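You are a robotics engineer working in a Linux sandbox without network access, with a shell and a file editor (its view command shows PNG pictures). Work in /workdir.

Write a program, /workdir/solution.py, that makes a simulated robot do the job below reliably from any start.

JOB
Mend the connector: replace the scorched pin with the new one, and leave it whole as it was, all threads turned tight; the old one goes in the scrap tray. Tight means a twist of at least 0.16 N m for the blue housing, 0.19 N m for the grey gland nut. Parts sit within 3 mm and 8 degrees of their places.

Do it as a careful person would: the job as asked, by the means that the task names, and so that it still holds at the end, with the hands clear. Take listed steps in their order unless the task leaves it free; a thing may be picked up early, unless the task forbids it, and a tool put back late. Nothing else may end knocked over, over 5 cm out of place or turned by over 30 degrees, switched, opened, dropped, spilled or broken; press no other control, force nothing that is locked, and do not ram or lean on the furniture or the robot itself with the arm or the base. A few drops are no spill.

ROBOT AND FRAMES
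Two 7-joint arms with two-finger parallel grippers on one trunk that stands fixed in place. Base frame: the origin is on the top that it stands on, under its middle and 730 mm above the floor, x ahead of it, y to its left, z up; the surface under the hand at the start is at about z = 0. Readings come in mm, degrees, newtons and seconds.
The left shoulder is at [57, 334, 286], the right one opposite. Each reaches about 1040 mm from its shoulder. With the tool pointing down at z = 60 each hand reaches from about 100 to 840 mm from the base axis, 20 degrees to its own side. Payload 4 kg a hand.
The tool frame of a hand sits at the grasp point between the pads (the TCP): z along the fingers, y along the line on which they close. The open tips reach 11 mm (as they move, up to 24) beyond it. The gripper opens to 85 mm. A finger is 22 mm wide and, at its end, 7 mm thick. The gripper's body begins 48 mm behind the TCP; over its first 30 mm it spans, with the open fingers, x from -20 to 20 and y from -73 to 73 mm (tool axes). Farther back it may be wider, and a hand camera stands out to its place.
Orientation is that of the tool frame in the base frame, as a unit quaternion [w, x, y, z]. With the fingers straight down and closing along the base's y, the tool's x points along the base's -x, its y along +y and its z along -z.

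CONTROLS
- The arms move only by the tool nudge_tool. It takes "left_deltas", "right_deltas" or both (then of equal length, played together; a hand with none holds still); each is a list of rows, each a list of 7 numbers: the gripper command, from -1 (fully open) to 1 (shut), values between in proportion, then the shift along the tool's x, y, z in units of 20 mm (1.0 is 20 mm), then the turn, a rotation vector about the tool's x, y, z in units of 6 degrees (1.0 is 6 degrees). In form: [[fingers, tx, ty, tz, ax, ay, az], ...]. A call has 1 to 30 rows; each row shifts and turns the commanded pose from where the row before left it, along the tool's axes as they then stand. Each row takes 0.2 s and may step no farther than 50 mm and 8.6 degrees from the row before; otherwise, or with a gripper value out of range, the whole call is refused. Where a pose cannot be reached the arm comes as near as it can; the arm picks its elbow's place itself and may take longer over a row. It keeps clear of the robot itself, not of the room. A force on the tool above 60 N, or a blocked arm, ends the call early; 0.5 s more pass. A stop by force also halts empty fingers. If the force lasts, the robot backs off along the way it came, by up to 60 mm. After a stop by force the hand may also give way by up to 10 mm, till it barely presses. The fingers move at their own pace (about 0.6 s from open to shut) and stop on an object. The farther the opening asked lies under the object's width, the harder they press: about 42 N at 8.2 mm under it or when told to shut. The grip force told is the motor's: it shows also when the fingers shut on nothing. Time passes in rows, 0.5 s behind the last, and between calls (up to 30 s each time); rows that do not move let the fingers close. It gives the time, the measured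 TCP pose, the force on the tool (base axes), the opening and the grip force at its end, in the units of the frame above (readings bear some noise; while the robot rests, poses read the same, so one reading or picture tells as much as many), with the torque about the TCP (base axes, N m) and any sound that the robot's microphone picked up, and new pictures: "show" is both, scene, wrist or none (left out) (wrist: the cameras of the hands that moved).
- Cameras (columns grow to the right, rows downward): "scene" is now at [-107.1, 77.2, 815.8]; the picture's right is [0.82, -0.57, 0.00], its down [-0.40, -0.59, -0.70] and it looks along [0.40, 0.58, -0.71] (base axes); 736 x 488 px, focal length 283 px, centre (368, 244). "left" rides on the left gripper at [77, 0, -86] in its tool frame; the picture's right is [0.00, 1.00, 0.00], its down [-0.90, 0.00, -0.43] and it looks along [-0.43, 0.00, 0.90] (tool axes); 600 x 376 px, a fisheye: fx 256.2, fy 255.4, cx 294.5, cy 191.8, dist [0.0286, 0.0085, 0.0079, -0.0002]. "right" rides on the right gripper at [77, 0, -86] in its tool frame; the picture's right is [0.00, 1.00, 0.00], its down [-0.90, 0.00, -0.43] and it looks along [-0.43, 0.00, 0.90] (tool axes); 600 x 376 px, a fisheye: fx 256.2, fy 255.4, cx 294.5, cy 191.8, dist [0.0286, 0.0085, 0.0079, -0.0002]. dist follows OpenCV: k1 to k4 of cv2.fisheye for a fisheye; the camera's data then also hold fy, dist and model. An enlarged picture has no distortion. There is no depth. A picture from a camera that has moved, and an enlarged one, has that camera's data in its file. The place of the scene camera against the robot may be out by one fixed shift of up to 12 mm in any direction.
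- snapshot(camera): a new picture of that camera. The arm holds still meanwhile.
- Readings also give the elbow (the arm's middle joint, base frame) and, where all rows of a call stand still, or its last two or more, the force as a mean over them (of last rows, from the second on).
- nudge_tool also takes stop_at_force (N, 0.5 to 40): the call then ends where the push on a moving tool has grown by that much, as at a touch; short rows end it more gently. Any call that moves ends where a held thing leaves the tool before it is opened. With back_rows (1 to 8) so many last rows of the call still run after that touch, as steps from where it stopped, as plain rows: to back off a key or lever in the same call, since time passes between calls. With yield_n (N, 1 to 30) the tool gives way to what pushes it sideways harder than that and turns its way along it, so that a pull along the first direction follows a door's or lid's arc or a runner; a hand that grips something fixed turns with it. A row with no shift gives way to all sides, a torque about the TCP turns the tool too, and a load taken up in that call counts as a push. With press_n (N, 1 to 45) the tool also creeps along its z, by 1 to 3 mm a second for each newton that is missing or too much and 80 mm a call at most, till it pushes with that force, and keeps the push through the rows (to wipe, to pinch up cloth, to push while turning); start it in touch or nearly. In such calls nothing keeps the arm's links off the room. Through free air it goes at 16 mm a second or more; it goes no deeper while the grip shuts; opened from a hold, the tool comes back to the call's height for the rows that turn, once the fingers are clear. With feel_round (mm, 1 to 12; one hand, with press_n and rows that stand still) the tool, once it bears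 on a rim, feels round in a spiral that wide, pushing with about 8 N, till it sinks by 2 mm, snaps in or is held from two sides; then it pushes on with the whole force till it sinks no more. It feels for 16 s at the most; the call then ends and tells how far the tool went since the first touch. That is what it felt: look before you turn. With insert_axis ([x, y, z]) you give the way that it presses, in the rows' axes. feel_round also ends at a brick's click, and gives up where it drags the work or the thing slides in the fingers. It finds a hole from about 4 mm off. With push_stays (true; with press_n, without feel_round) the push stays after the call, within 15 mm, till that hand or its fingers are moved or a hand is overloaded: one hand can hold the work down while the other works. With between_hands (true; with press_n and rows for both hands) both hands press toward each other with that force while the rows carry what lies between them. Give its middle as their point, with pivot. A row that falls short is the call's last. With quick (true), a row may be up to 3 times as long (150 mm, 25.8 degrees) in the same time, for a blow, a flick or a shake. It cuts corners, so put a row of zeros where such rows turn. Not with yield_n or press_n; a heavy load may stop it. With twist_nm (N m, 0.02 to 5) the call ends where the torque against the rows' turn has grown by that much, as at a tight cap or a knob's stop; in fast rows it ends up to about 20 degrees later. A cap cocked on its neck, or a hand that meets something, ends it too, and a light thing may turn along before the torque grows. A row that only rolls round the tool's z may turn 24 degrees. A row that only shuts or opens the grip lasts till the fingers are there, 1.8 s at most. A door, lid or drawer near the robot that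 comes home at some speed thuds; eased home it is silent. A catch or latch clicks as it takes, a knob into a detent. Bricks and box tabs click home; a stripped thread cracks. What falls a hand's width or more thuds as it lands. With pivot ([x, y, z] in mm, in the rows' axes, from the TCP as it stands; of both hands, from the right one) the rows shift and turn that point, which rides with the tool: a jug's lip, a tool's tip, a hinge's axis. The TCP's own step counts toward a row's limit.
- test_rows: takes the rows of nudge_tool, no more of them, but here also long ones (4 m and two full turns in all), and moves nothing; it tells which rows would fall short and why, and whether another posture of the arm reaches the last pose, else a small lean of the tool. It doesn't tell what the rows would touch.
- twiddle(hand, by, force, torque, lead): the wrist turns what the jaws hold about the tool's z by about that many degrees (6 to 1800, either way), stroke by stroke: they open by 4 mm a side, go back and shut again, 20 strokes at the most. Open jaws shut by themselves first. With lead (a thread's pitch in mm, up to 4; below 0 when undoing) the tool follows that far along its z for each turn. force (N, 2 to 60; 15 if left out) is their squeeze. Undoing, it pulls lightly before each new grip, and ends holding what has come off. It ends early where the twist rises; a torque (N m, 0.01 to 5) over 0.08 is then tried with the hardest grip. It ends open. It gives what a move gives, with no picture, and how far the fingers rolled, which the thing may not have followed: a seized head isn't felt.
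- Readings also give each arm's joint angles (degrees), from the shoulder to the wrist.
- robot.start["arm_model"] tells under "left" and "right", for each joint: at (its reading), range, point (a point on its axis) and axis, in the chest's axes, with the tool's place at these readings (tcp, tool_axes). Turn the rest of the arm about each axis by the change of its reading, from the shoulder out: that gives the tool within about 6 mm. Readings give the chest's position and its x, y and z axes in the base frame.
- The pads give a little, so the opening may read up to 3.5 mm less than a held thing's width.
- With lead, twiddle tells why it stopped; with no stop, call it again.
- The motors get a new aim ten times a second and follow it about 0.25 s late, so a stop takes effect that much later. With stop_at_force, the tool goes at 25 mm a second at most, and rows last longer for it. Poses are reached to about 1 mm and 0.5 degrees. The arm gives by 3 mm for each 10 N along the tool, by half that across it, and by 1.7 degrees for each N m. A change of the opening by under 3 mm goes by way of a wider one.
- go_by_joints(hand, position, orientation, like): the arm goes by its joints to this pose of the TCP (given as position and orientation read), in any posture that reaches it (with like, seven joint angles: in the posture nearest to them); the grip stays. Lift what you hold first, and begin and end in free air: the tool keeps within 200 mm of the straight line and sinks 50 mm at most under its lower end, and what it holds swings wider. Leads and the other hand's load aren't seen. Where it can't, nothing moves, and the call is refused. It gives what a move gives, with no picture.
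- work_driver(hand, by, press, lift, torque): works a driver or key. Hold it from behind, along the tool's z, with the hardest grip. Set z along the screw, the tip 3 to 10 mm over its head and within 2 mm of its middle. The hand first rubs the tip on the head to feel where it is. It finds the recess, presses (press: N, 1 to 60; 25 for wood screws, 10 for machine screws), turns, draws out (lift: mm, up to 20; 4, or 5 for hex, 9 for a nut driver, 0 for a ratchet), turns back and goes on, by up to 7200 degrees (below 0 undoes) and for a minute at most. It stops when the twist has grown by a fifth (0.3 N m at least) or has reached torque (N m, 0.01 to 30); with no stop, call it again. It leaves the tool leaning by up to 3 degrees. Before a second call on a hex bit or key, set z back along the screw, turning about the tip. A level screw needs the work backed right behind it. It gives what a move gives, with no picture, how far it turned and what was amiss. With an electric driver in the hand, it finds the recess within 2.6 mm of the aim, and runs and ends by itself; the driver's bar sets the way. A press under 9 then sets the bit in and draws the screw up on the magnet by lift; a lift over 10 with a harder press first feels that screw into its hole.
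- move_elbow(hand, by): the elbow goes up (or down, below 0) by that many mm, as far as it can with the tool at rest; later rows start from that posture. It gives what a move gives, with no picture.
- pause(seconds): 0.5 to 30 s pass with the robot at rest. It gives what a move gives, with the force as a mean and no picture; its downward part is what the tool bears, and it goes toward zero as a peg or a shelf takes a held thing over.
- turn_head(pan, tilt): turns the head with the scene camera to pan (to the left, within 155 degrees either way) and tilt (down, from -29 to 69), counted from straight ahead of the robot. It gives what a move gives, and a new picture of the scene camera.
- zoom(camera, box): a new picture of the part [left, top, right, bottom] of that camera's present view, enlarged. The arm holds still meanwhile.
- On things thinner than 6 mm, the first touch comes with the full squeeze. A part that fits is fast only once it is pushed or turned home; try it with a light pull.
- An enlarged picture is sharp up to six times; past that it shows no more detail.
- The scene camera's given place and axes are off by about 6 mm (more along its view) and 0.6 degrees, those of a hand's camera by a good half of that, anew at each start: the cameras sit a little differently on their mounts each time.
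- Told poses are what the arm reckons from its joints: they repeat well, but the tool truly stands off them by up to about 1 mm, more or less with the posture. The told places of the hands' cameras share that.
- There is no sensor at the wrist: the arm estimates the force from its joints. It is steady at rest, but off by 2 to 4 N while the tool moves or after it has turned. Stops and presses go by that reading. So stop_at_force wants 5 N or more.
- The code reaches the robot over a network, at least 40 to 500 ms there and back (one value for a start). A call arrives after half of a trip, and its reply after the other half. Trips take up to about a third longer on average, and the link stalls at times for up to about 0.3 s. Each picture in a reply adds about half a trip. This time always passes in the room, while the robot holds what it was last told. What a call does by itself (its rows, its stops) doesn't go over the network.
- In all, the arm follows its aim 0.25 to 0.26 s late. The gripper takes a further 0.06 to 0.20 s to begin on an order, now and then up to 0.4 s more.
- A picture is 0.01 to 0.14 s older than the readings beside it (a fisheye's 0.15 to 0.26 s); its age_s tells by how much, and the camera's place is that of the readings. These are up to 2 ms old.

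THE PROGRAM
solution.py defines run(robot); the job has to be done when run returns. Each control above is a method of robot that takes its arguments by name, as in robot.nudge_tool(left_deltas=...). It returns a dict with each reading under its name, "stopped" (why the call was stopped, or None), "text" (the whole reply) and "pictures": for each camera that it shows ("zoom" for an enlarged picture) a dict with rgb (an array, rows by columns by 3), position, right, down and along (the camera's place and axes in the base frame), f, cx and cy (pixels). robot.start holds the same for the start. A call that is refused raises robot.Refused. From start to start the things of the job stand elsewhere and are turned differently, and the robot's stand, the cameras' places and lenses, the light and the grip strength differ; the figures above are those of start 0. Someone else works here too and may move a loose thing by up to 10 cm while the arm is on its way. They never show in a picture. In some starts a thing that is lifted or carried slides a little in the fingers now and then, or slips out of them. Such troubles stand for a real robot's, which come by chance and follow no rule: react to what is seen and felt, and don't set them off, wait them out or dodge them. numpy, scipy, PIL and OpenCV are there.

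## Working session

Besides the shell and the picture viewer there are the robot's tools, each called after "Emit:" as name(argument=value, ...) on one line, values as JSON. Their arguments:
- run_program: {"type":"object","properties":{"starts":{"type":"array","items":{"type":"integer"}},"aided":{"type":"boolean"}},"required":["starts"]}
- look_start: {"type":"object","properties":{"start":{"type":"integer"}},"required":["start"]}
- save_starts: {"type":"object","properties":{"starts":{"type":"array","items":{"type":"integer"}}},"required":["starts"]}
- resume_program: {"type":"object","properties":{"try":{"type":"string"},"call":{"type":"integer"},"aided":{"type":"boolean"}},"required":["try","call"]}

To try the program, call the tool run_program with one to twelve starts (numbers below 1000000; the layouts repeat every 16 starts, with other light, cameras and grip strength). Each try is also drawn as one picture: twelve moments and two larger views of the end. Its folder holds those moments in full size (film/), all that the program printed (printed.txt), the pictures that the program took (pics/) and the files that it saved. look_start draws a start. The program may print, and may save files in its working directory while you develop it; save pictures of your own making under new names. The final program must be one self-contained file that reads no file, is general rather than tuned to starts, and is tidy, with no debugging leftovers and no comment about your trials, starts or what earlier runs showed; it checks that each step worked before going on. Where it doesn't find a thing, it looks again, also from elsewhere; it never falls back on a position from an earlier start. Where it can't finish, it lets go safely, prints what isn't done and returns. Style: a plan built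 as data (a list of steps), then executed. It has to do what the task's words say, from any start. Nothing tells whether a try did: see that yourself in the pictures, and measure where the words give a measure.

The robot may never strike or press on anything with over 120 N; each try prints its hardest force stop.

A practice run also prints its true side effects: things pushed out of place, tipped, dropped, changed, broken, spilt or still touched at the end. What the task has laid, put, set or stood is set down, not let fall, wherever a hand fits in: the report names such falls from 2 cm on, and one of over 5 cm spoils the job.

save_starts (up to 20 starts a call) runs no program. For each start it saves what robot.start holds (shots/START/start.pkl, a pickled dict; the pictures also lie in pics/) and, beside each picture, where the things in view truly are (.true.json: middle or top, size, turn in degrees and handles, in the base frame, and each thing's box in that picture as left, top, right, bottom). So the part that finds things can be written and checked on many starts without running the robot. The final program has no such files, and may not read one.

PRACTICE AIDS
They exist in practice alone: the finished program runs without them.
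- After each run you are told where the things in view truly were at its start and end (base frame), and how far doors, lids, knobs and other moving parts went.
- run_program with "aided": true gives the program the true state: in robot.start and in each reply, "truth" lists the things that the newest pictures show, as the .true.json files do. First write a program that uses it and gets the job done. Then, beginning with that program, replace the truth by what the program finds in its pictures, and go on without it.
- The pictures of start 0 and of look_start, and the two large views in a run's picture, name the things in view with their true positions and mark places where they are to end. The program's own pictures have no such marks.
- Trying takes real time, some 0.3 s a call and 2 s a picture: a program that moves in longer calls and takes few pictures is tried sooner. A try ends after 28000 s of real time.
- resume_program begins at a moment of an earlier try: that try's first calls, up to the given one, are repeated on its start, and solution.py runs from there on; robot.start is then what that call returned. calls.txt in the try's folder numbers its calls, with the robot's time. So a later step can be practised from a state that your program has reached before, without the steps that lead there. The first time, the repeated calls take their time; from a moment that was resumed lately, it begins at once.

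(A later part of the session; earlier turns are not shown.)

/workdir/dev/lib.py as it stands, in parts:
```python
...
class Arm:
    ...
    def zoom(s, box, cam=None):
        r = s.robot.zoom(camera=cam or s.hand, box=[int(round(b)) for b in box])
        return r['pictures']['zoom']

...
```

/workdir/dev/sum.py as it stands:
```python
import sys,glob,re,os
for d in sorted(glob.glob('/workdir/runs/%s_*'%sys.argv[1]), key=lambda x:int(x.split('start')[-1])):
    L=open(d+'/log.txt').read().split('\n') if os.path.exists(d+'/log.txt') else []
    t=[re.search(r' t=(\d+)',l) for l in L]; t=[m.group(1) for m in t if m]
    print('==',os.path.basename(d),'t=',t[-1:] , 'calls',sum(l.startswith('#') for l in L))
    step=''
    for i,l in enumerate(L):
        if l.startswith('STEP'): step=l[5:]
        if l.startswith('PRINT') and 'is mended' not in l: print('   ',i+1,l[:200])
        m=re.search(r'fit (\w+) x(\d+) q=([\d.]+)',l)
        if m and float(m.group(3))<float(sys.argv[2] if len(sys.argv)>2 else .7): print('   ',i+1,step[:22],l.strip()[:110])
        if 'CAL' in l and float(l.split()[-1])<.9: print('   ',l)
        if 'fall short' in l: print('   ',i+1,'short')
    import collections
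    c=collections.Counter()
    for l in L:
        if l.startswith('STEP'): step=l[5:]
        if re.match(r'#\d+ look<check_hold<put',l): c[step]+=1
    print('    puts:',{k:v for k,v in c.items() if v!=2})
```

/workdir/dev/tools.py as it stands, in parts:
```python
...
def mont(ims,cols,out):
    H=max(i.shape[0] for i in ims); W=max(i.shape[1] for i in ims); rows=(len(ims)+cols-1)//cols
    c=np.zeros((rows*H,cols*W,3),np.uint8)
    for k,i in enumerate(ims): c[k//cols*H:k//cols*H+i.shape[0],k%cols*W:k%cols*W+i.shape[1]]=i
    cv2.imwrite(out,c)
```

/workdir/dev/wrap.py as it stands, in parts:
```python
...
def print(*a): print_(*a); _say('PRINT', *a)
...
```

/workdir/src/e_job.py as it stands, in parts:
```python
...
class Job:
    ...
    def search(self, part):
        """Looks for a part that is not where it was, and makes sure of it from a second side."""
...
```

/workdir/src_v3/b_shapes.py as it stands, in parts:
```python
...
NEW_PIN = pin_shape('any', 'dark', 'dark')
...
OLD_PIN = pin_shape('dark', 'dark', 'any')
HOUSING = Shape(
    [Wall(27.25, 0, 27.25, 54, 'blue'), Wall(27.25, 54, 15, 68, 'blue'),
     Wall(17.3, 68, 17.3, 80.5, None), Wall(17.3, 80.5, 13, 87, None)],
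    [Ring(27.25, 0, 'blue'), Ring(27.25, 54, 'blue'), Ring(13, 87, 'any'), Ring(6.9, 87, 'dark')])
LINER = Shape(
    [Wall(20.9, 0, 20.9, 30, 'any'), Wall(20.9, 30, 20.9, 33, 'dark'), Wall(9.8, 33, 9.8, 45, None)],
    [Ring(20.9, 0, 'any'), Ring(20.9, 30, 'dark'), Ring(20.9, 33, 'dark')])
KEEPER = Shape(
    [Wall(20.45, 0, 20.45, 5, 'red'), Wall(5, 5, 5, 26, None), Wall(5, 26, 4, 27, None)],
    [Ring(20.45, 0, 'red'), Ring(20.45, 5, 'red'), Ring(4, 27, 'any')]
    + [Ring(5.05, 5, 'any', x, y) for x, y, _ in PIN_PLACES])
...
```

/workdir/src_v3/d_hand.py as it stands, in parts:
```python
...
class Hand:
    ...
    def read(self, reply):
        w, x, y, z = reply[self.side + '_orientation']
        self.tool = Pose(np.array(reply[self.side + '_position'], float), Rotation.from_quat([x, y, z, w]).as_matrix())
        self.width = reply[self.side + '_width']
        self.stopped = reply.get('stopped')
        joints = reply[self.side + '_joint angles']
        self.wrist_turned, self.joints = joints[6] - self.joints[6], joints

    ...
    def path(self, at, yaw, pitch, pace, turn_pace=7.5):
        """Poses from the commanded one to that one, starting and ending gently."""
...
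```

```bash
cd /workdir && python3 dev/sum.py 034 | cut -c1-200 | head -60; n=$(grep -n "STEP put back the housing" runs/034_start37/log.txt | cut -d: -f1); sed -n "$((n-28)),$((n+75))p" runs/034_start37/log.txt | cut -c1-215
```

```text
== 034_start30 t= ['456'] calls 241
    puts: {}
== 034_start31 t= ['536'] calls 262
    140 PRINT lay the scorched pin in the scrap tray: the scorched pin slipped out of the fingers
    puts: {}
== 034_start32 t= ['468'] calls 255
    puts: {}
== 034_start33 t= ['479'] calls 260
    puts: {}
== 034_start34 t= ['524'] calls 253
    puts: {}
== 034_start35 t= ['452'] calls 252
    puts: {'put back the liner with the cord clamp': 4}
== 034_start36 t= ['546'] calls 252
    puts: {}
== 034_start37 t= ['875'] calls 664
    330 PRINT put back the housing: the housing does not go in
    400 PRINT put back the housing: the housing does not go in
    474 PRINT put back the housing: the housing does not go in
    549 PRINT put back the housing: the housing does not go in
    617 PRINT put back the housing: the housing does not go in
    624 put back the housing fit BASE x1 q=0.67 at=[398.3, 549.3, 9.5] yaw=76.4 lean=0.0 hand=[-23.9, 1.8, 204.5]
    658 put back the housing fit BASE x1 q=0.65 at=[398.4, 548.9, 9.5] yaw=76.4 lean=0.0 hand=[-27.7, 2.2, 195.6]
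    670 put back the housing fit BASE x1 q=0.68 at=[398.5, 549.1, 9.5] yaw=76.4 lean=0.0 hand=[-32.4, -0.0, 195.0]
    680 put back the housing fit BASE x1 q=0.67 at=[398.7, 549.3, 9.5] yaw=76.4 lean=0.0 hand=[-33.8, 2.0, 195.0]
    688 PRINT put back the housing: the housing does not go in
    694 put back the housing fit BASE x1 q=0.64 at=[398.4, 549.1, 9.5] yaw=76.4 lean=0.0 hand=[-34.5, 0.1, 202.8]
    706 put back the housing fit BASE x1 q=0.66 at=[398.5, 549.1, 9.5] yaw=76.4 lean=0.0 hand=[-31.9, 2.1, 195.0]
    716 put back the housing fit BASE x1 q=0.69 at=[398.7, 549.3, 9.5] yaw=76.4 lean=0.0 hand=[-33.4, 0.8, 195.5]
    726 put back the housing fit BASE x1 q=0.59 at=[399.4, 548.8, 9.5] yaw=76.4 lean=0.0 hand=[-34.9, 2.7, 194.3]
    731 put back the housing fit mix x13 q=0.52 at=[397.5, 549.7, 9.5] yaw=76.4 lean=0.0 hand=[1.1, -1.4, 259.7]
    736 put back the housing fit mix x13 q=0.54 at=[398.3, 547.3, 9.5] yaw=60.4 lean=0.0 hand=[-0.4, 0.8, 264.4]
    740 put back the housing fit mix x13 q=0.19 at=[387.1, 527.5, 9.5] yaw=68.4 lean=0.0 hand=[23.3, 9.3, 263.7]
    741 PRINT put back the housing: the connector is not to be seen
    748 put back the housing fit BASE x1 q=0.61 at=[398.8, 548.9, 9.5] yaw=76.4 lean=0.0 hand=[-38.1, 1.4, 203.3]
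    758 put back the housing fit BASE x1 q=0.59 at=[398.7, 549.2, 9.5] yaw=76.4 lean=0.0 hand=[-34.8, 1.9, 194.3]
    763 put back the housing fit mix x13 q=0.51 at=[397.8, 549.4, 9.5] yaw=116.4 lean=0.0 hand=[0.5, -0.6, 260.2]
    768 put back the housing fit mix x13 q=0.57 at=[398.3, 547.1, 9.5] yaw=60.4 lean=0.0 hand=[0.3, 0.7, 264.3]
    772 put back the housing fit mix x13 q=0.19 at=[387.3, 526.9, 9.5] yaw=100.4 lean=0.0 hand=[23.1, 9.6, 263.6]
    773 PRINT put back the housing: the connector is not to be seen
    780 put back the housing fit BASE x1 q=0.69 at=[398.5, 549.3, 9.5] yaw=76.4 lean=0.0 hand=[-33.5, -0.6, 204.0]
    801 put back the housing fit BASE x1 q=0.67 at=[398.4, 549.4, 9.5] yaw=76.4 lean=0.0 hand=[-31.1, 0.6, 195.2]
    812 put back the housing fit BASE x1 q=0.67 at=[398.3, 549.1, 9.5] yaw=76.4 lean=0.0 hand=[-32.6, 0.6, 195.7]
    823 put back the housing fit BASE x1 q=0.63 at=[398.4, 549.2, 9.5] yaw=76.4 lean=0.0 hand=[-33.3, -0.3, 195.5]
    834 put back the housing fit BASE x1 q=0.63 at=[398.6, 549.2, 9.5] yaw=76.4 lean=0.0 hand=[-34.1, 2.2, 195.3]
    846 PRINT put back the housing: the housing does not go in
    853 put back the housing fit BASE x1 q=0.63 at=[398.4, 549.0, 9.5] yaw=76.4 lean=0.0 hand=[-37.6, 0.1, 203.6]
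    865 put back the housing fit BASE x1 q=0.63 at=[398.8, 549.2, 9.5] yaw=76.4 lean=0.0 hand=[-33.6, 2.4, 195.6]
    875 put back the housing fit BASE x1 q=0.50 at=[398.9, 549.1, 9.5] yaw=76.4 lean=0.0 hand=[-39.8, 3.3, 194.1]
    880 put back the housing fit mix x13 q=0.53 at=[397.6, 549.7, 9.5] yaw=60.4 lean=0.0 hand=[-1.4, -0.6, 260.7]
    885 put back the housing fit mix x13 q=0.57 at=[398.0, 547.3, 9.5] yaw=52.4 lean=0.0 hand=[-1.1, -1.1, 264.0]
    889 put back the housing fit mix x13 q=0.18 at=[387.2, 527.3, 9.5] yaw=44.4 lean=0.0 hand=[24.5, 10.8, 264.1]
    890 PRINT put back the housing: the connector is not to be seen
    906 PRINT Not done: put back the housing; screw the housing tight; screw the gland nut tight
    puts: {'put back the housing': 99}
== 034_start38 t= ['469'] calls 261
    puts: {}
== 034_start39 t= ['502'] calls 296
    puts: {'put in the new pin': 4, 'put back the liner with the cord clamp': 8}
== 034_start40 t= ['526'] calls 252
#170 move<fly_over<hover<grasp<take t=315 p=[420.1, 670.1, 144.2] yaw=-140 pit=0.2 f=[0.0, -2.0, -2.0] w=24.4 j=[103, -44, 126, -27] 
#171 fingers<hover<grasp<take<install t=316 p=[420.2, 670.1, 144.2] yaw=-140 pit=0.2 f=[0.0, -1.0, -1.0] w=62.4 j=[103, -44, 126, -27] 
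#172 look<remeasure<hover<grasp<take<install zoom 
      fit LINER x2 q=0.87 at=[418.7, 669.6, 8.7] yaw=-49.0 lean=0.7 hand=[-1.6, 0.1, 135.4]
#173 move<grasp<take<install t=317 p=[419.5, 669.5, 144.0] yaw=-140 pit=0.2 f=[0.0, -0.0, -2.0] w=62.4 j=[103, -44, 126, -27] 
#174 feel<lower<grasp<take<install t=322 p=[419.2, 668.8, 38.3] yaw=-140 pit=0.2 f=[-0.0, 1.0, 3.0] w=62.4 j=[106, -53, 134, -33] 
#175 settle<grasp<take<install t=323 p=[419.2, 669.8, 38.3] yaw=-140 pit=0.2 f=[-1.0, 1.0, 1.0] w=62.4 j=[106, -53, 134, -33] 
#176 fingers<close_on<grasp<take<install t=325 p=[418.7, 670.1, 38.6] yaw=-139 pit=-0.1 f=[-2.0, 1.0, 2.0] w=40.8 j=[107, -53, 134, -33] 
#177 feel<take<install t=326 p=[418.7, 670.0, 54.0] yaw=-139 pit=-0.1 f=[2.0, 1.0, -1.0] w=40.8 j=[106, -51, 133, -32] 
#178 look<check_hold<take<install zoom 
      fit LINER x1 q=0.87 at=[418.5, 670.6, 25.2] yaw=-48.9 lean=0.6 hand=[0.5, 0.6, 29.1]
#179 move<fly_over<put<install t=329 p=[419.0, 669.7, 150.2] yaw=-139 pit=-0.1 f=[2.0, -1.0, -1.0] w=40.8 j=[103, -44, 126, -27] 
#180 move<fly_over<put<install t=332 p=[399.1, 548.1, 150.0] yaw=-94 pit=-0.1 f=[1.0, -0.0, -2.0] w=40.8 j=[113, -29, 136, -75] 
#181 look<check_hold<put<install zoom 
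      fit LINER x1 q=0.94 at=[399.0, 548.8, 121.2] yaw=-4.1 lean=0.0 hand=[0.5, 0.6, 29.1]
      fit BASE x1 q=0.85 at=[399.1, 548.5, 9.5] yaw=76.4 lean=0.0 hand=[0.8, 0.9, 140.7]
#182 move<put<install t=333 p=[399.2, 548.4, 150.0] yaw=-94 pit=-0.1 f=[1.0, -0.0, -2.0] w=40.4 j=[113, -29, 136, -75] 
#183 feel<put<install t=334 p=[399.0, 548.2, 138.4] yaw=-94 pit=-0.1 f=[1.0, 1.0, 2.0] w=40.4 j=[114, -30, 137, -76] 
#184 settle<put<install t=336 p=[398.9, 547.9, 138.7] yaw=-94 pit=-0.1 f=[1.0, 1.0, 1.0] w=40.4 j=[114, -30, 137, -76] 
#185 feel<put<install t=337 p=[398.9, 547.8, 117.2] yaw=-94 pit=-0.1 f=[0.0, -2.0, -0.0] w=40.4 j=[115, -32, 139, -78] 
#186 feel<put<install t=339 p=[398.9, 547.5, 111.9] yaw=-94 pit=-0.1 f=[-0.0, 1.0, 0.0] w=40.4 j=[115, -33, 139, -79] stopped in row 5 (left hand): the force on the tool changed by as much as was asked
#187 look<check_hold<put<install zoom 
      fit LINER x1 q=0.95 at=[398.9, 548.6, 82.9] yaw=-4.1 lean=0.0 hand=[0.5, 0.5, 29.0]
#188 fingers<let_go<put<install t=341 p=[398.9, 547.6, 111.8] yaw=-94 pit=-0.1 f=[0.0, 1.0, -0.0] w=62.4 j=[115, -33, 139, -79] 
#189 move<let_go<put<install t=343 p=[399.0, 548.1, 158.9] yaw=-94 pit=-0.0 f=[-1.0, 1.0, 1.0] w=62.4 j=[112, -29, 134, -75] 
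#190 look<remeasure<put<install zoom 
      fit BASE x1 q=0.93 at=[399.1, 548.4, 9.5] yaw=76.4 lean=0.0 hand=[0.7, 0.8, 149.5]
      fit LINER x2 q=0.91 at=[398.7, 548.1, 82.1] yaw=-4.1 lean=0.9 hand=[0.0, 0.4, 76.9]
STEP put back the housing
#191 move<fly_over<hover<grasp<take t=344 p=[398.9, 548.0, 160.9] yaw=-94 pit=-0.0 f=[0.0, 1.0, 0.0] w=62.4 j=[111, -28, 134, -75] 
#192 move<fly_over<hover<grasp<take t=348 p=[510.9, 657.1, 159.9] yaw=-184 pit=-0.2 f=[-1.0, 1.0, 0.0] w=62.4 j=[112, -54, 117, 9] 
#193 fingers<hover<grasp<take<install t=349 p=[510.4, 657.2, 160.2] yaw=-184 pit=0.0 f=[0.0, 0.0, 0.0] w=72.4 j=[112, -54, 117, 8] 
#194 look<remeasure<hover<grasp<take<install zoom 
      fit HOUSING x2 q=0.86 at=[509.5, 658.2, 8.7] yaw=-134.2 lean=0.0 hand=[-0.3, -0.1, 151.8]
#195 move<grasp<take<install t=350 p=[510.3, 658.9, 160.4] yaw=-184 pit=0.0 f=[0.0, 2.0, 1.0] w=72.4 j=[112, -54, 117, 9] 
#196 feel<lower<grasp<take<install t=355 p=[510.0, 657.9, 59.1] yaw=-184 pit=-0.1 f=[-1.0, -2.0, 0.0] w=72.4 j=[113, -61, 122, 4] 
#197 settle<grasp<take<install t=356 p=[509.1, 658.8, 59.9] yaw=-184 pit=0.0 f=[0.0, -2.0, -1.0] w=72.4 j=[113, -61, 122, 4] 
#198 settle<grasp<take<install t=357 p=[509.8, 657.7, 59.7] yaw=-184 pit=0.0 f=[0.0, -2.0, -1.0] w=72.4 j=[113, -61, 122, 4] 
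#199 settle<grasp<take<install t=358 p=[509.0, 658.6, 59.9] yaw=-184 pit=0.0 f=[0.0, -1.0, -2.0] w=72.4 j=[113, -61, 122, 4] 
#200 settle<grasp<take<install t=359 p=[509.6, 657.7, 60.1] yaw=-184 pit=0.0 f=[0.0, -2.0, -2.0] w=72.4 j=[113, -61, 122, 4] 
#201 fingers<close_on<grasp<take<install t=361 p=[509.6, 657.8, 60.1] yaw=-184 pit=0.0 f=[0.0, -1.0, -2.0] w=54.5 j=[113, -61, 122, 4] 
#202 feel<take<install t=362 p=[509.7, 657.8, 75.6] yaw=-184 pit=0.0 f=[0.0, 0.0, -2.0] w=54.5 j=[113, -60, 121, 5] 
#203 look<check_hold<take<install zoom 
      fit HOUSING x1 q=0.97 at=[509.8, 657.8, 24.7] yaw=-134.1 lean=0.5 hand=[0.5, 0.6, 51.1]
#204 move<fly_over<put<install t=365 p=[510.1, 658.5, 192.2] yaw=-184 pit=0.0 f=[-0.0, -1.0, -0.0] w=53.2 j=[112, -52, 116, 10] 
#205 move<fly_over<put<install t=368 p=[399.1, 550.1, 192.6] yaw=-184 pit=0.0 f=[-2.0, 2.0, -0.0] w=53.2 j=[98, -37, 107, 0] 
#206 look<check_hold<put<install zoom 
      fit HOUSING x31 q=0.95 at=[399.3, 550.4, 126.1] yaw=-134.1 lean=0.0 hand=[0.8, 0.4, 66.4]
      fit BASE x1 q=0.84 at=[398.6, 549.2, 9.5] yaw=76.4 lean=0.0 hand=[0.5, 1.3, 183.0]
#207 move<put<install t=371 p=[398.1, 550.3, 197.3] yaw=-184 pit=0.0 f=[-1.0, -1.0, -1.0] w=53.2 j=[97, -37, 106, 0] 
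#208 feel<put<install t=372 p=[398.2, 550.3, 197.1] yaw=-184 pit=0.0 f=[0.0, -0.0, -0.0] w=53.2 j=[97, -37, 106, 0] 
#209 settle<put<install t=373 p=[398.1, 550.1, 197.1] yaw=-184 pit=0.0 f=[1.0, 1.0, -1.0] w=53.2 j=[97, -37, 106, 0] 
#210 feel<put<install t=375 p=[398.7, 549.5, 186.8] yaw=-184 pit=0.1 f=[1.0, 1.0, 2.0] w=53.2 j=[98, -38, 107, 0] stopped in row 5 (left hand): the force on the tool changed by as much as was asked
#211 look<check_hold<put<install zoom 
      fit HOUSING x1 q=0.98 at=[398.9, 550.1, 120.5] yaw=-134.1 lean=0.0 hand=[0.6, 0.4, 66.4]
#212 move<put<install t=376 p=[398.8, 551.2, 203.6] yaw=-184 pit=0.0 f=[-1.0, 2.0, -1.0] w=53.2 j=[97, -37, 106, 0] 
#213 look<check_hold<put<install zoom 
      fit HOUSING x1 q=0.98 at=[399.0, 551.3, 137.3] yaw=-134.1 lean=0.0 hand=[0.6, 0.4, 66.4]
      fit BASE x1 q=0.78 at=[398.5, 549.0, 9.5] yaw=76.4 lean=0.0 hand=[0.6, 2.4, 194.2]
#214 move<put<install t=378 p=[398.2, 550.1, 203.3] yaw=-184 pit=0.0 f=[0.0, 2.0, -0.0] w=53.2 j=[97, -37, 106, 0] 
#215 feel<put<install t=379 p=[398.1, 550.4, 197.7] yaw=-184 pit=0.0 f=[-0.0, -2.0, -0.0] w=53.2 j=[97, -37, 106, 0] 
#216 settle<put<install t=380 p=[397.7, 549.9, 197.8] yaw=-184 pit=0.0 f=[1.0, -2.0, -1.0] w=53.2 j=[97, -37, 106, 0] 
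#217 feel<put<install t=382 p=[399.0, 549.1, 186.2] yaw=-184 pit=0.0 f=[-2.0, 0.0, 1.0] w=53.2 j=[98, -38, 107, -1] stopped in row 6 (left hand): the force on the tool changed by as much as was asked
#218 look<check_hold<put<install zoom 
      fit HOUSING x1 q=0.98 at=[399.1, 549.3, 120.0] yaw=-134.1 lean=0.0 hand=[0.5, 0.5, 66.4]
#219 move<put<install t=383 p=[399.4, 550.6, 204.6] yaw=-184 pit=0.0 f=[-3.0, -1.0, -2.0] w=53.2 j=[97, -37, 105, 0] 
#220 look<check_hold<put<install zoom 
      fit HOUSING x1 q=0.97 at=[399.3, 550.8, 137.8] yaw=-134.1 lean=0.0 hand=[0.4, 0.5, 66.4]
      fit BASE x1 q=0.78 at=[398.4, 549.0, 9.5] yaw=76.4 lean=0.0 hand=[0.1, 1.9, 194.7]
#221 move<put<install t=384 p=[399.3, 550.5, 204.2] yaw=-184 pit=0.0 f=[-3.0, -0.0, -2.0] w=53.2 j=[97, -37, 105, 0] 
#222 feel<put<install t=386 p=[398.6, 549.7, 198.2] yaw=-184 pit=0.0 f=[1.0, 0.0, 2.0] w=53.2 j=[97, -37, 106, 0] 
#223 feel<put<install t=387 p=[399.5, 550.2, 186.6] yaw=-184 pit=0.1 f=[-1.0, -0.0, 1.0] w=53.2 j=[98, -38, 107, -1] stopped in row 6 (left hand): the force on the tool changed by as much as was asked
#224 look<check_hold<put<install zoom 
      fit HOUSING x1 q=0.98 at=[399.6, 550.4, 120.2] yaw=-134.1 lean=0.0 hand=[0.4, 0.5, 66.4]
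#225 move<put<install t=389 p=[399.4, 551.5, 203.5] yaw=-184 pit=0.0 f=[0.0, 1.0, -2.0] w=53.2 j=[97, -37, 105, 0] 
#226 look<check_hold<put<install zoom 
      fit HOUSING x1 q=0.99 at=[399.2, 552.3, 137.4] yaw=-134.1 lean=0.0 hand=[0.4, 0.5, 66.4]
      fit BASE x1 q=0.77 at=[398.2, 549.7, 9.5] yaw=76.4 lean=0.0 hand=[0.0, 2.8, 194.3]
#227 move<put<install t=390 p=[397.3, 550.8, 203.2] yaw=-184 pit=0.0 f=[-1.0, 2.0, -1.0] w=53.2 j=[97, -37, 105, 0] 
#228 feel<put<install t=391 p=[397.3, 550.7, 197.8] yaw=-184 pit=0.0 f=[-1.0, -1.0, 1.0] w=53.2 j=[97, -37, 106, 0] 
#229 settle<put<install t=392 p=[397.4, 550.7, 197.9] yaw=-184 pit=0.0 f=[-1.0, -1.0, 0.0] w=53.2 j=[97, -37, 106, 0] 
#230 settle<put<install t=393 p=[396.9, 550.2, 197.8] yaw=-184 pit=0.0 f=[-1.0, -1.0, -1.0] w=53.2 j=[97, -37, 105, 0] 
#231 feel<put<install t=395 p=[397.0, 550.4, 186.5] yaw=-184 pit=0.1 f=[1.0, -2.0, 1.0] w=53.2 j=[97, -38, 106, -1] stopped in row 5 (left hand): the force on the tool changed by as much as was asked
#232 look<check_hold<put<install zoom 
      fit HOUSING x1 q=0.98 at=[396.9, 550.6, 120.5] yaw=-134.1 lean=0.0 hand=[0.4, 0.7, 66.3]
#233 move<put<install t=397 p=[396.9, 552.5, 204.5] yaw=-184 pit=0.0 f=[1.0, -2.0, -2.0] w=53.2 j=[96, -37, 105, 0] 
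#234 look<check_hold<put<install zoom 
      fit HOUSING x1 q=0.97 at=[396.8, 552.6, 138.0] yaw=-134.1 lean=0.0 hand=[0.4, 0.7, 66.3]
      fit BASE x1 q=0.78 at=[398.5, 549.2, 9.5] yaw=76.4 lean=0.0 hand=[2.8, 3.6, 194.7]
#235 move<put<install t=398 p=[399.0, 551.7, 203.6] yaw=-184 pit=0.0 f=[1.0, -1.0, -1.0] w=53.2 j=[97, -37, 105, 0] 
#236 feel<put<install t=399 p=[399.0, 551.7, 197.6] yaw=-184 pit=0.0 f=[-0.0, -1.0, 1.0] w=53.2 j=[97, -38, 105, 0] 
#237 settle<put<install t=400 p=[397.2, 551.1, 198.0] yaw=-184 pit=0.0 f=[0.0, 0.0, 2.0] w=53.2 j=[97, -38, 105, 0] 
#238 settle<put<install t=401 p=[398.9, 551.5, 198.3] yaw=-184 pit=0.0 f=[0.0, 0.0, 0.0] w=53.2 j=[97, -38, 105, 0] 
#239 settle<put<install t=402 p=[397.9, 551.5, 197.7] yaw=-184 pit=0.0 f=[-1.0, 0.0, -0.0] w=53.2 j=[97, -38, 105, 0] 
#240 settle<put<install t=403 p=[398.7, 551.0, 197.9] yaw=-184 pit=0.0 f=[-1.0, 1.0, -0.0] w=53.2 j=[97, -38, 105, 0] 
#241 settle<put<install t=404 p=[397.8, 551.5, 198.2] yaw=-184 pit=0.0 f=[0.0, 1.0, 1.0] w=53.2 j=[97, -38, 105, 0] 
#242 feel<put<install t=406 p=[399.1, 551.2, 186.3] yaw=-184 pit=0.1 f=[-1.0, -0.0, 0.0] w=53.2 j=[98, -39, 106, -1] stopped in row 6 (left hand): the force on the tool changed by as much as was asked
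#243 look<check_hold<put<install zoom 
      fit HOUSING x1 q=0.96 at=[398.8, 551.0, 120.2] yaw=-134.1 lean=0.3 hand=[0.0, 0.9, 66.1]
#244 move<put<install t=408 p=[397.9, 553.1, 204.0] yaw=-184 pit=0.0 f=[-1.0, -0.0, -2.0] w=53.2 j=[96, -38, 105, 0] 
#245 look<check_hold<put<install zoom 
      fit HOUSING x1 q=0.97 at=[397.6, 552.9, 137.7] yaw=-134.1 lean=0.4 hand=[0.1, 1.0, 66.1]
      fit BASE x1 q=0.77 at=[398.6, 549.2, 9.5] yaw=76.4 lean=0.0 hand=[1.8, 4.3, 194.3]
#246 move<put<install t=409 p=[397.9, 549.8, 203.2] yaw=-184 pit=1.2 f=[-1.0, 1.0, -1.0] w=53.2 j=[95, -37, 104, 0] 
```

```bash
cd /workdir && python3 - <<'E'
import sys; sys.path.insert(0,'dev')
from tools import *
L=[l for l in open('runs/034_start37/log.txt') if l.startswith('#') and (' zoom' in l)]
F=sorted(glob.glob('runs/034_start37/pics/*zoom.png'))
print(len(L),len(F))
idx={int(l.split()[0][1:]):f for l,f in zip(L,F)}
mont([cv2.imread(idx[n]) for n in (190,203,206,211,213,218)],3,'tmp/v.png')
E
```

```text
173 173
```

View /workdir/tmp/v.png

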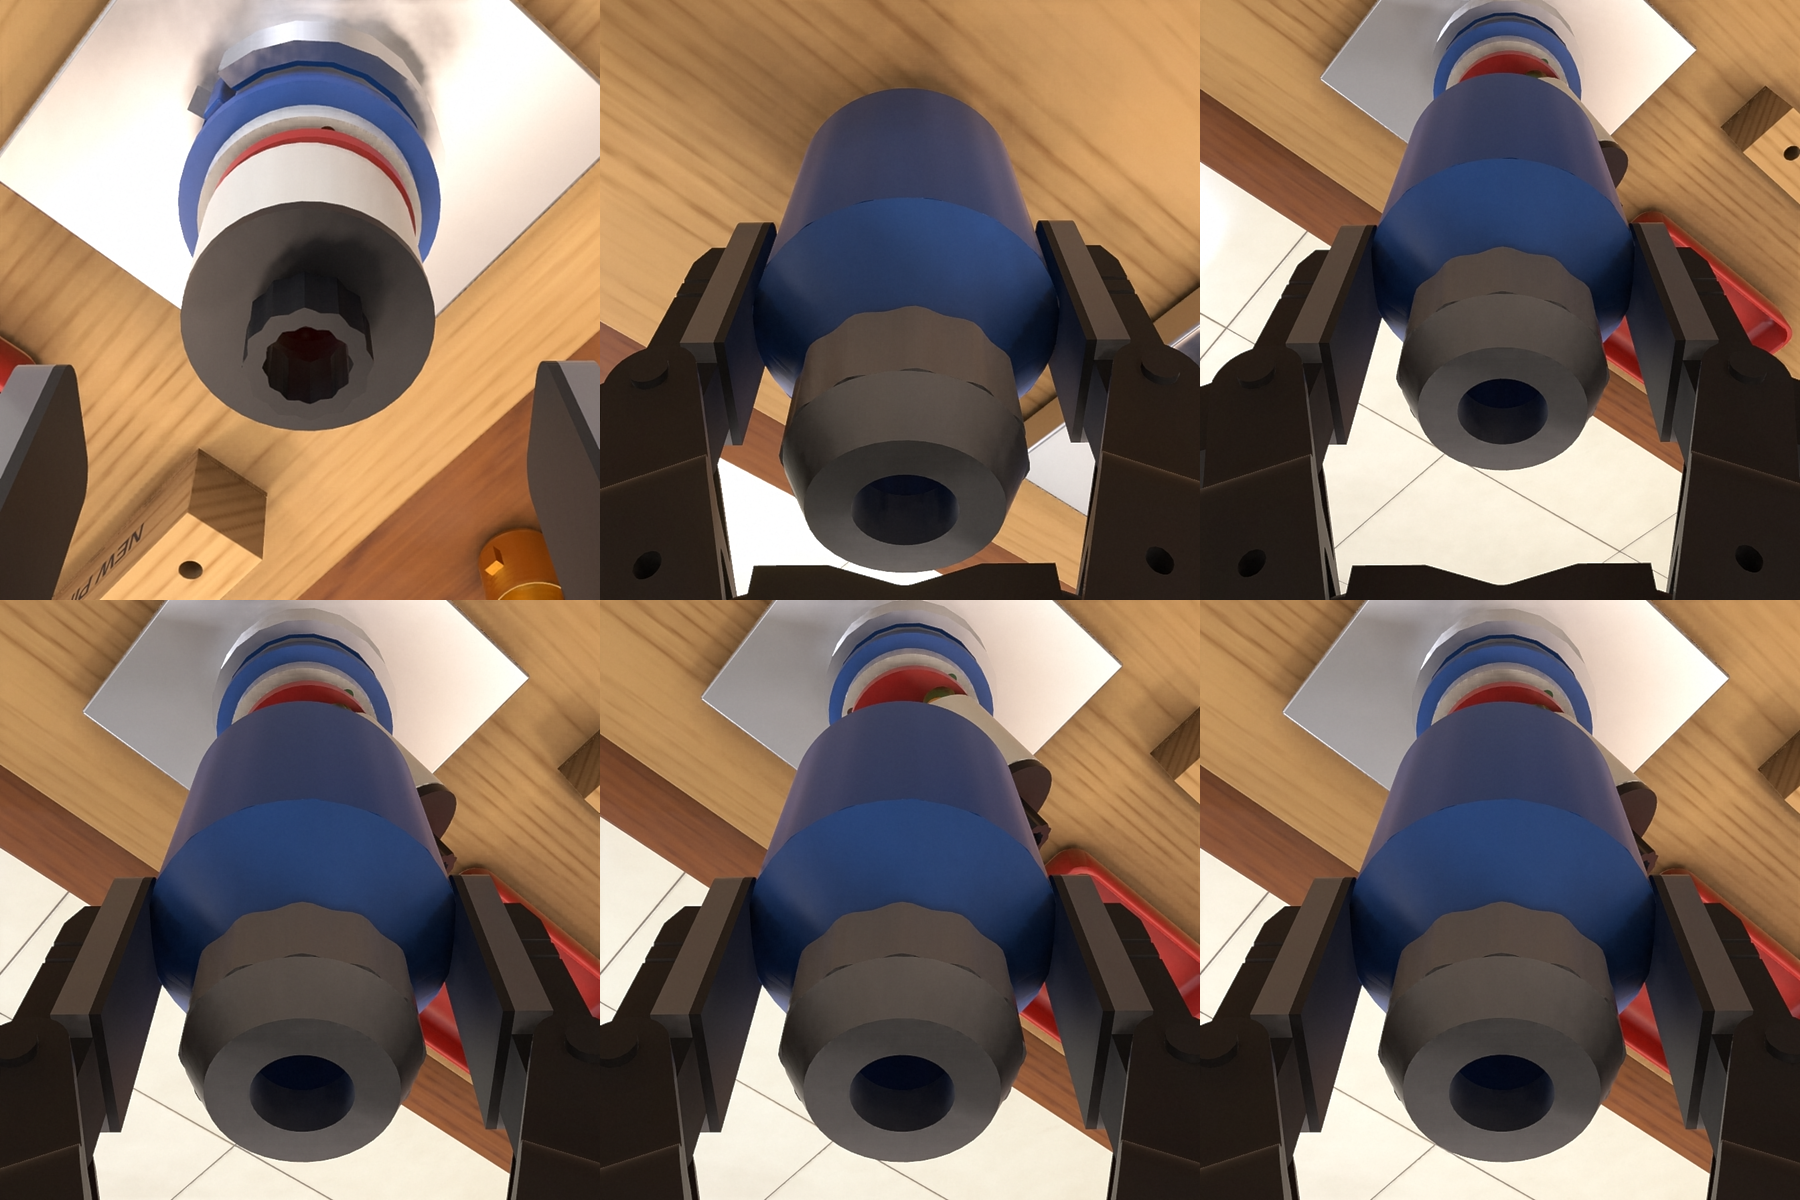

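```bash
cd /workdir && cat > dev/slides.py <<'E'
import sys,glob,re
for d in sorted(glob.glob('/workdir/runs/0[2-9]*')):
    try: L=open(d+'/log.txt').read().split('\n')
    except: continue
    last={}; caller=''; step=''; fault=False
    for i,l in enumerate(L):
        if l.startswith('STEP'): step=l[5:]; last={}; fault=False
        if l.startswith('FAULT'): fault=True
        m=re.match(r'#\d+ (\S+)',l)
        if m: caller=m.group(1)
        if 'close_on' in caller: last={}
        m=re.search(r'fit (HOUSING|LINER|KEEPER|OLD_PIN|NEW_PIN) x\d+ q=([\d.]+).*lean=([\d.]+) hand=\[(.*)\]',l)
        if m and 'check_hold' in caller and not fault:
            h=[float(x) for x in m.group(4).split(',')]; n=m.group(1)
            nominal=dict(HOUSING=52,LINER=29,KEEPER=43,OLD_PIN=72,NEW_PIN=72)[n]
            p=last.get(n,[0,0,nominal])
            if abs(h[2]-p[2])>2.5 or abs(h[0]-p[0])>2.5: print(d[-11:],i+1,step[:28],caller[16:30],n,'q',m.group(2),p,'->',h,'lean',m.group(3))
            last[n]=h
E
python3 dev/slides.py | head -50;  n=$(grep -n "STEP put back the liner" runs/034_start39/log.txt | cut -d: -f1); sed -n "$((n+10)),$((n+70))p" runs/034_start39/log.txt | cut -c1-190
```

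```text
020_start13 67 unscrew the housing and set  take<park HOUSING q 0.93 [0, 0, 52] -> [0.1, 0.5, 55.2] lean 0.6
020_start13 105 set aside the liner with the take<park LINER q 0.89 [0, 0, 29] -> [-0.8, 0.5, 26.1] lean 0.4
020_start13 215 put in the new pin take<install NEW_PIN q 0.95 [0, 0, 72] -> [-0.7, 0.5, 68.0] lean 0.4
020_start18 122 set aside the liner with the take<park LINER q 0.97 [0, 0, 29] -> [1.3, -0.5, 32.4] lean 0.0
020_start18 163 set aside the pin keeper take<park KEEPER q 0.97 [0, 0, 43] -> [1.4, -0.8, 48.3] lean 0.0
020_start18 199 lay the scorched pin in the  take<scrap OLD_PIN q 0.98 [0, 0, 72] -> [1.5, -0.4, 75.8] lean 0.0
020_start18 243 put in the new pin take<install NEW_PIN q 0.96 [0, 0, 72] -> [1.5, -0.1, 75.4] lean 0.0
020_start19 67 unscrew the housing and set  take<park HOUSING q 0.94 [0, 0, 52] -> [-0.7, -0.1, 55.1] lean 0.0
020_start19 105 set aside the liner with the take<park LINER q 0.95 [0, 0, 29] -> [-0.8, -0.0, 34.1] lean 0.0
020_start19 146 set aside the pin keeper take<park KEEPER q 0.97 [0, 0, 43] -> [-0.4, -0.5, 48.1] lean 0.0
020_start19 179 lay the scorched pin in the  take<scrap OLD_PIN q 0.97 [0, 0, 72] -> [-1.0, -0.9, 76.1] lean 0.7
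/020_start9 68 unscrew the housing and set  take<park HOUSING q 0.95 [0, 0, 52] -> [0.1, -0.7, 55.4] lean 0.0
/020_start9 108 set aside the liner with the take<park LINER q 0.93 [0, 0, 29] -> [0.8, -0.6, 33.2] lean 0.0
025_start17 178 lay the scorched pin in the  take<scrap OLD_PIN q 0.78 [0, 0, 72] -> [3.0, -1.5, 72.1] lean 2.9
025_start20 77 unscrew the housing and set  take<park HOUSING q 0.95 [0, 0, 52] -> [-2.2, -0.7, 56.0] lean 1.8
025_start20 353 put back the housing put<install HOUSING q 0.88 [-0.8, -0.6, 52.1] -> [-0.4, -0.6, 55.0] lean 1.4
025_start21 70 unscrew the housing and set  take<park HOUSING q 0.95 [0, 0, 52] -> [0.3, 0.3, 55.6] lean 0.0
025_start24 333 put back the housing put<install HOUSING q 0.97 [0.2, -0.7, 51.1] -> [0.1, -1.0, 58.7] lean 0.6
025_start26 68 unscrew the housing and set  take<park HOUSING q 0.96 [0, 0, 52] -> [-0.8, -0.4, 55.1] lean 0.9
025_start28 68 unscrew the housing and set  take<park HOUSING q 0.96 [0, 0, 52] -> [0.5, -0.2, 54.6] lean 0.0
025_start29 70 unscrew the housing and set  take<park HOUSING q 0.94 [0, 0, 52] -> [0.2, 0.7, 55.9] lean 0.7
032_start10 63 unscrew the housing and set  take<park HOUSING q 0.95 [0, 0, 52] -> [0.8, 0.1, 54.8] lean 0.6
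032_start11 62 unscrew the housing and set  take<park HOUSING q 0.96 [0, 0, 52] -> [0.1, 0.3, 54.6] lean 0.0
033_start14 64 unscrew the housing and set  take<park HOUSING q 0.97 [0, 0, 52] -> [-0.2, -0.4, 55.6] lean 0.0
034_start30 53 unscrew the housing and set  take<park HOUSING q 0.98 [0, 0, 52] -> [0.5, -0.8, 54.8] lean 0.7
034_start31 54 unscrew the housing and set  take<park HOUSING q 0.95 [0, 0, 52] -> [0.3, -0.6, 54.6] lean 0.6
034_start34 54 unscrew the housing and set  take<park HOUSING q 0.92 [0, 0, 52] -> [1.4, 0.7, 54.6] lean 0.0
034_start34 63 unscrew the housing and set  put<park HOUSING q 0.89 [1.3, 0.7, 53.9] -> [1.2, 0.7, 57.4] lean 0.0
034_start34 261 put back the housing put<install HOUSING q 0.93 [-0.4, 0.6, 52.5] -> [-0.1, 0.6, 58.8] lean 0.0
034_start36 55 unscrew the housing and set  take<park HOUSING q 0.92 [0, 0, 52] -> [1.0, 0.3, 55.1] lean 0.1
034_start37 54 unscrew the housing and set  take<park HOUSING q 0.94 [0, 0, 52] -> [0.2, 0.6, 54.8] lean 0.0
034_start37 266 put back the housing put<install HOUSING q 0.95 [0.5, 0.6, 51.1] -> [0.8, 0.4, 66.4] lean 0.0
034_start37 620 put back the housing take<install HOUSING q 0.96 [-6.9, 1.3, 65.3] -> [-8.5, 0.5, 69.7] lean 0.0
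034_start37 894 let go put<give_up HOUSING q 0.96 [0, 0, 52] -> [-15.2, 0.5, 69.0] lean 0.0
034_start38 57 unscrew the housing and set  take<park HOUSING q 0.93 [0, 0, 52] -> [0.3, -0.1, 55.9] lean 0.0
#175 fingers<close_on<grasp<take<install t=296 p=[513.1, 582.9, 37.2] yaw=-122 pit=-0.1 f=[1.0, -1.0, 0.0] w=41.6 j=[-22, 46, 11, -19] 
#176 feel<take<install t=297 p=[513.2, 583.2, 53.5] yaw=-122 pit=0.1 f=[0.0, 0.0, 0.0] w=41.6 j=[-22, 45, 11, -19] 
#177 look<check_hold<take<install zoom 
      fit LINER x1 q=0.91 at=[514.1, 582.4, 25.8] yaw=57.1 lean=0.3 hand=[-1.1, -0.4, 27.1]
#178 move<fly_over<put<install t=300 p=[513.4, 582.6, 146.7] yaw=-122 pit=0.1 f=[-1.0, 2.0, -1.0] w=41.6 j=[-21, 37, 13, -21] 
#179 move<fly_over<put<install t=302 p=[401.5, 548.4, 146.8] yaw=-136 pit=0.3 f=[0.0, 0.0, -0.0] w=41.6 j=[-25, 24, 10, -5] 
#180 look<check_hold<put<install zoom 
      fit LINER x1 q=0.90 at=[402.4, 548.0, 118.9] yaw=43.0 lean=0.5 hand=[-1.1, -0.5, 27.1]
      fit BASE x1 q=0.91 at=[401.4, 547.7, 9.7] yaw=76.8 lean=0.0 hand=[-2.6, -1.0, 136.2]
#181 move<put<install t=303 p=[401.7, 548.3, 146.4] yaw=-136 pit=0.3 f=[0.0, 0.0, -0.0] w=41.6 j=[-25, 24, 10, -5] 
#182 feel<put<install t=305 p=[401.8, 548.1, 134.7] yaw=-136 pit=0.1 f=[-0.0, 0.0, -0.0] w=41.6 j=[-25, 25, 9, -5] 
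#183 settle<put<install t=306 p=[402.6, 548.5, 135.1] yaw=-136 pit=0.3 f=[-2.0, 1.0, -0.0] w=41.6 j=[-25, 25, 9, -5] 
#184 settle<put<install t=307 p=[402.2, 547.4, 134.9] yaw=-136 pit=0.3 f=[0.0, 0.0, 2.0] w=41.6 j=[-25, 25, 9, -5] 
#185 settle<put<install t=308 p=[402.5, 548.4, 135.0] yaw=-136 pit=0.3 f=[-1.0, 0.0, 0.0] w=41.6 j=[-25, 25, 9, -5] 
#186 feel<put<install t=309 p=[402.9, 548.4, 114.0] yaw=-136 pit=0.1 f=[1.0, 0.0, -0.0] w=41.6 j=[-25, 27, 9, -4] 
#187 settle<put<install t=310 p=[402.9, 548.5, 113.8] yaw=-136 pit=0.3 f=[1.0, -0.0, -0.0] w=41.6 j=[-25, 27, 9, -4] 
#188 settle<put<install t=311 p=[402.5, 548.0, 114.3] yaw=-136 pit=0.1 f=[0.0, 1.0, 1.0] w=41.6 j=[-25, 27, 9, -4] 
#189 feel<put<install t=313 p=[402.0, 548.1, 110.3] yaw=-136 pit=0.3 f=[-0.0, -1.0, -0.0] w=41.6 j=[-25, 28, 9, -4] stopped in row 5 (left hand): the force on the tool changed by as much as 
#190 look<check_hold<put<install zoom 
      fit LINER x1 q=0.91 at=[403.0, 547.5, 82.6] yaw=43.0 lean=0.6 hand=[-1.1, -0.4, 27.1]
#191 move<put<install t=315 p=[404.5, 548.4, 141.7] yaw=-136 pit=0.3 f=[-1.0, -0.0, -0.0] w=41.6 j=[-25, 25, 10, -5] 
#192 look<check_hold<put<install zoom 
      fit LINER x1 q=0.91 at=[404.9, 548.0, 114.2] yaw=43.0 lean=0.9 hand=[-1.1, -0.5, 27.1]
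      fit BASE x1 q=0.90 at=[400.7, 547.4, 9.7] yaw=76.8 lean=0.0 hand=[-5.1, -3.0, 131.5]
#193 move<put<install t=316 p=[401.5, 548.7, 142.3] yaw=-136 pit=0.3 f=[0.0, 1.0, -1.0] w=41.6 j=[-25, 24, 10, -5] 
#194 feel<put<install t=317 p=[401.1, 547.6, 135.8] yaw=-136 pit=0.1 f=[-1.0, -1.0, 1.0] w=41.6 j=[-25, 25, 10, -5] 
#195 settle<put<install t=318 p=[401.9, 548.6, 135.9] yaw=-136 pit=0.3 f=[0.0, -2.0, 1.0] w=41.6 j=[-25, 25, 10, -5] 
#196 settle<put<install t=319 p=[402.1, 547.0, 135.7] yaw=-136 pit=0.3 f=[-1.0, -0.0, -0.0] w=41.6 j=[-25, 25, 10, -5] 
#197 settle<put<install t=320 p=[401.2, 548.2, 135.0] yaw=-136 pit=0.1 f=[2.0, -1.0, 1.0] w=41.6 j=[-25, 25, 10, -5] 
#198 settle<put<install t=321 p=[401.8, 547.7, 135.7] yaw=-136 pit=0.3 f=[0.0, -1.0, 1.0] w=41.6 j=[-25, 25, 10, -5] 
#199 feel<put<install t=323 p=[401.5, 547.4, 114.2] yaw=-136 pit=0.1 f=[-0.0, 0.0, -0.0] w=41.6 j=[-25, 27, 9, -4] 
#200 settle<put<install t=324 p=[402.2, 548.4, 114.3] yaw=-136 pit=0.1 f=[0.0, 0.0, -1.0] w=41.6 j=[-25, 27, 9, -4] 
#201 settle<put<install t=325 p=[401.9, 547.5, 114.8] yaw=-136 pit=0.3 f=[-1.0, 0.0, -1.0] w=41.6 j=[-25, 27, 9, -4] 
#202 feel<put<install t=326 p=[402.1, 547.8, 110.0] yaw=-136 pit=0.3 f=[0.0, 1.0, -0.0] w=41.6 j=[-25, 28, 9, -4] stopped in row 5 (left hand): the force on the tool changed by as much as wa
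#203 look<check_hold<put<install zoom 
      fit LINER x1 q=0.91 at=[402.8, 547.1, 82.6] yaw=43.0 lean=1.0 hand=[-1.1, -0.4, 27.1]
#204 move<put<install t=328 p=[403.0, 548.3, 142.1] yaw=-136 pit=0.3 f=[1.0, -0.0, -1.0] w=41.6 j=[-25, 24, 10, -5] 
#205 look<check_hold<put<install zoom 
      fit LINER x1 q=0.92 at=[403.6, 547.5, 114.5] yaw=43.0 lean=1.1 hand=[-1.0, -0.5, 27.0]
      fit BASE x1 q=0.89 at=[400.7, 547.1, 9.8] yaw=76.8 lean=0.0 hand=[-4.1, -2.2, 131.7]
#206 move<put<install t=329 p=[401.2, 547.3, 141.4] yaw=-136 pit=0.3 f=[0.0, -0.0, 0.0] w=41.6 j=[-25, 24, 10, -5] 
#207 feel<put<install t=330 p=[401.4, 547.6, 136.0] yaw=-136 pit=0.1 f=[0.0, 0.0, -0.0] w=41.6 j=[-25, 25, 10, -5] 
#208 settle<put<install t=331 p=[403.1, 547.0, 136.1] yaw=-136 pit=0.3 f=[-1.0, 1.0, -1.0] w=41.6 j=[-25, 25, 10, -5] 
#209 settle<put<install t=332 p=[402.6, 548.2, 135.7] yaw=-136 pit=0.3 f=[-0.0, -0.0, -1.0] w=41.6 j=[-25, 25, 10, -5] 
#210 settle<put<install t=333 p=[402.7, 547.7, 135.4] yaw=-136 pit=0.3 f=[0.0, 1.0, -1.0] w=41.6 j=[-25, 25, 10, -5] 
#211 feel<put<install t=335 p=[402.8, 547.2, 115.0] yaw=-136 pit=0.1 f=[-1.0, -0.0, 0.0] w=41.6 j=[-25, 27, 9, -4] 
#212 feel<put<install t=337 p=[402.2, 547.2, 109.9] yaw=-136 pit=0.1 f=[-1.0, -1.0, 2.0] w=41.6 j=[-25, 28, 9, -4] stopped in row 5 (left hand): the force on the tool changed by as much as w
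#213 look<check_hold<put<install zoom 
      fit LINER x1 q=0.92 at=[403.0, 546.7, 82.6] yaw=43.0 lean=1.2 hand=[-1.1, -0.5, 27.1]
#214 move<put<install t=339 p=[404.2, 548.0, 142.5] yaw=-136 pit=0.3 f=[0.0, -0.0, 1.0] w=41.6 j=[-24, 24, 10, -5] 
#215 look<check_hold<put<install zoom 
      fit LINER x1 q=0.92 at=[404.6, 547.7, 114.6] yaw=43.0 lean=1.6 hand=[-1.1, -0.5, 27.1]
      fit BASE x1 q=0.92 at=[400.9, 547.6, 9.7] yaw=76.8 lean=0.0 hand=[-4.5, -3.0, 132.0]
#216 move<put<install t=340 p=[399.9, 549.0, 141.4] yaw=-136 pit=0.3 f=[1.0, 0.0, 0.0] w=41.6 j=[-25, 24, 10, -5] 
#217 feel<put<install t=341 p=[400.1, 548.4, 135.9] yaw=-136 pit=0.3 f=[-1.0, 0.0, -0.0] w=41.6 j=[-25, 25, 10, -5] 
#218 settle<put<install t=342 p=[401.0, 548.1, 135.9] yaw=-136 pit=0.3 f=[-0.0, -2.0, -0.0] w=41.6 j=[-25, 25, 10, -5] 
#219 feel<put<install t=343 p=[400.8, 548.2, 114.5] yaw=-136 pit=0.1 f=[1.0, 2.0, -0.0] w=41.6 j=[-25, 27, 9, -4] 
#220 feel<put<install t=345 p=[401.1, 548.5, 110.1] yaw=-136 pit=0.3 f=[-1.0, -2.0, 2.0] w=41.6 j=[-25, 28, 9, -4] stopped in row 5 (left hand): the force on the tool changed by as much as w
#221 look<check_hold<put<install zoom 
      fit LINER x1 q=0.92 at=[401.9, 547.8, 82.5] yaw=43.0 lean=1.7 hand=[-1.1, -0.4, 27.1]
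#222 fingers<let_go<put<install t=346 p=[401.1, 548.5, 110.1] yaw=-136 pit=0.3 f=[-1.0, -2.0, 2.0] w=62.4 j=[-25, 28, 9, -4] 
```

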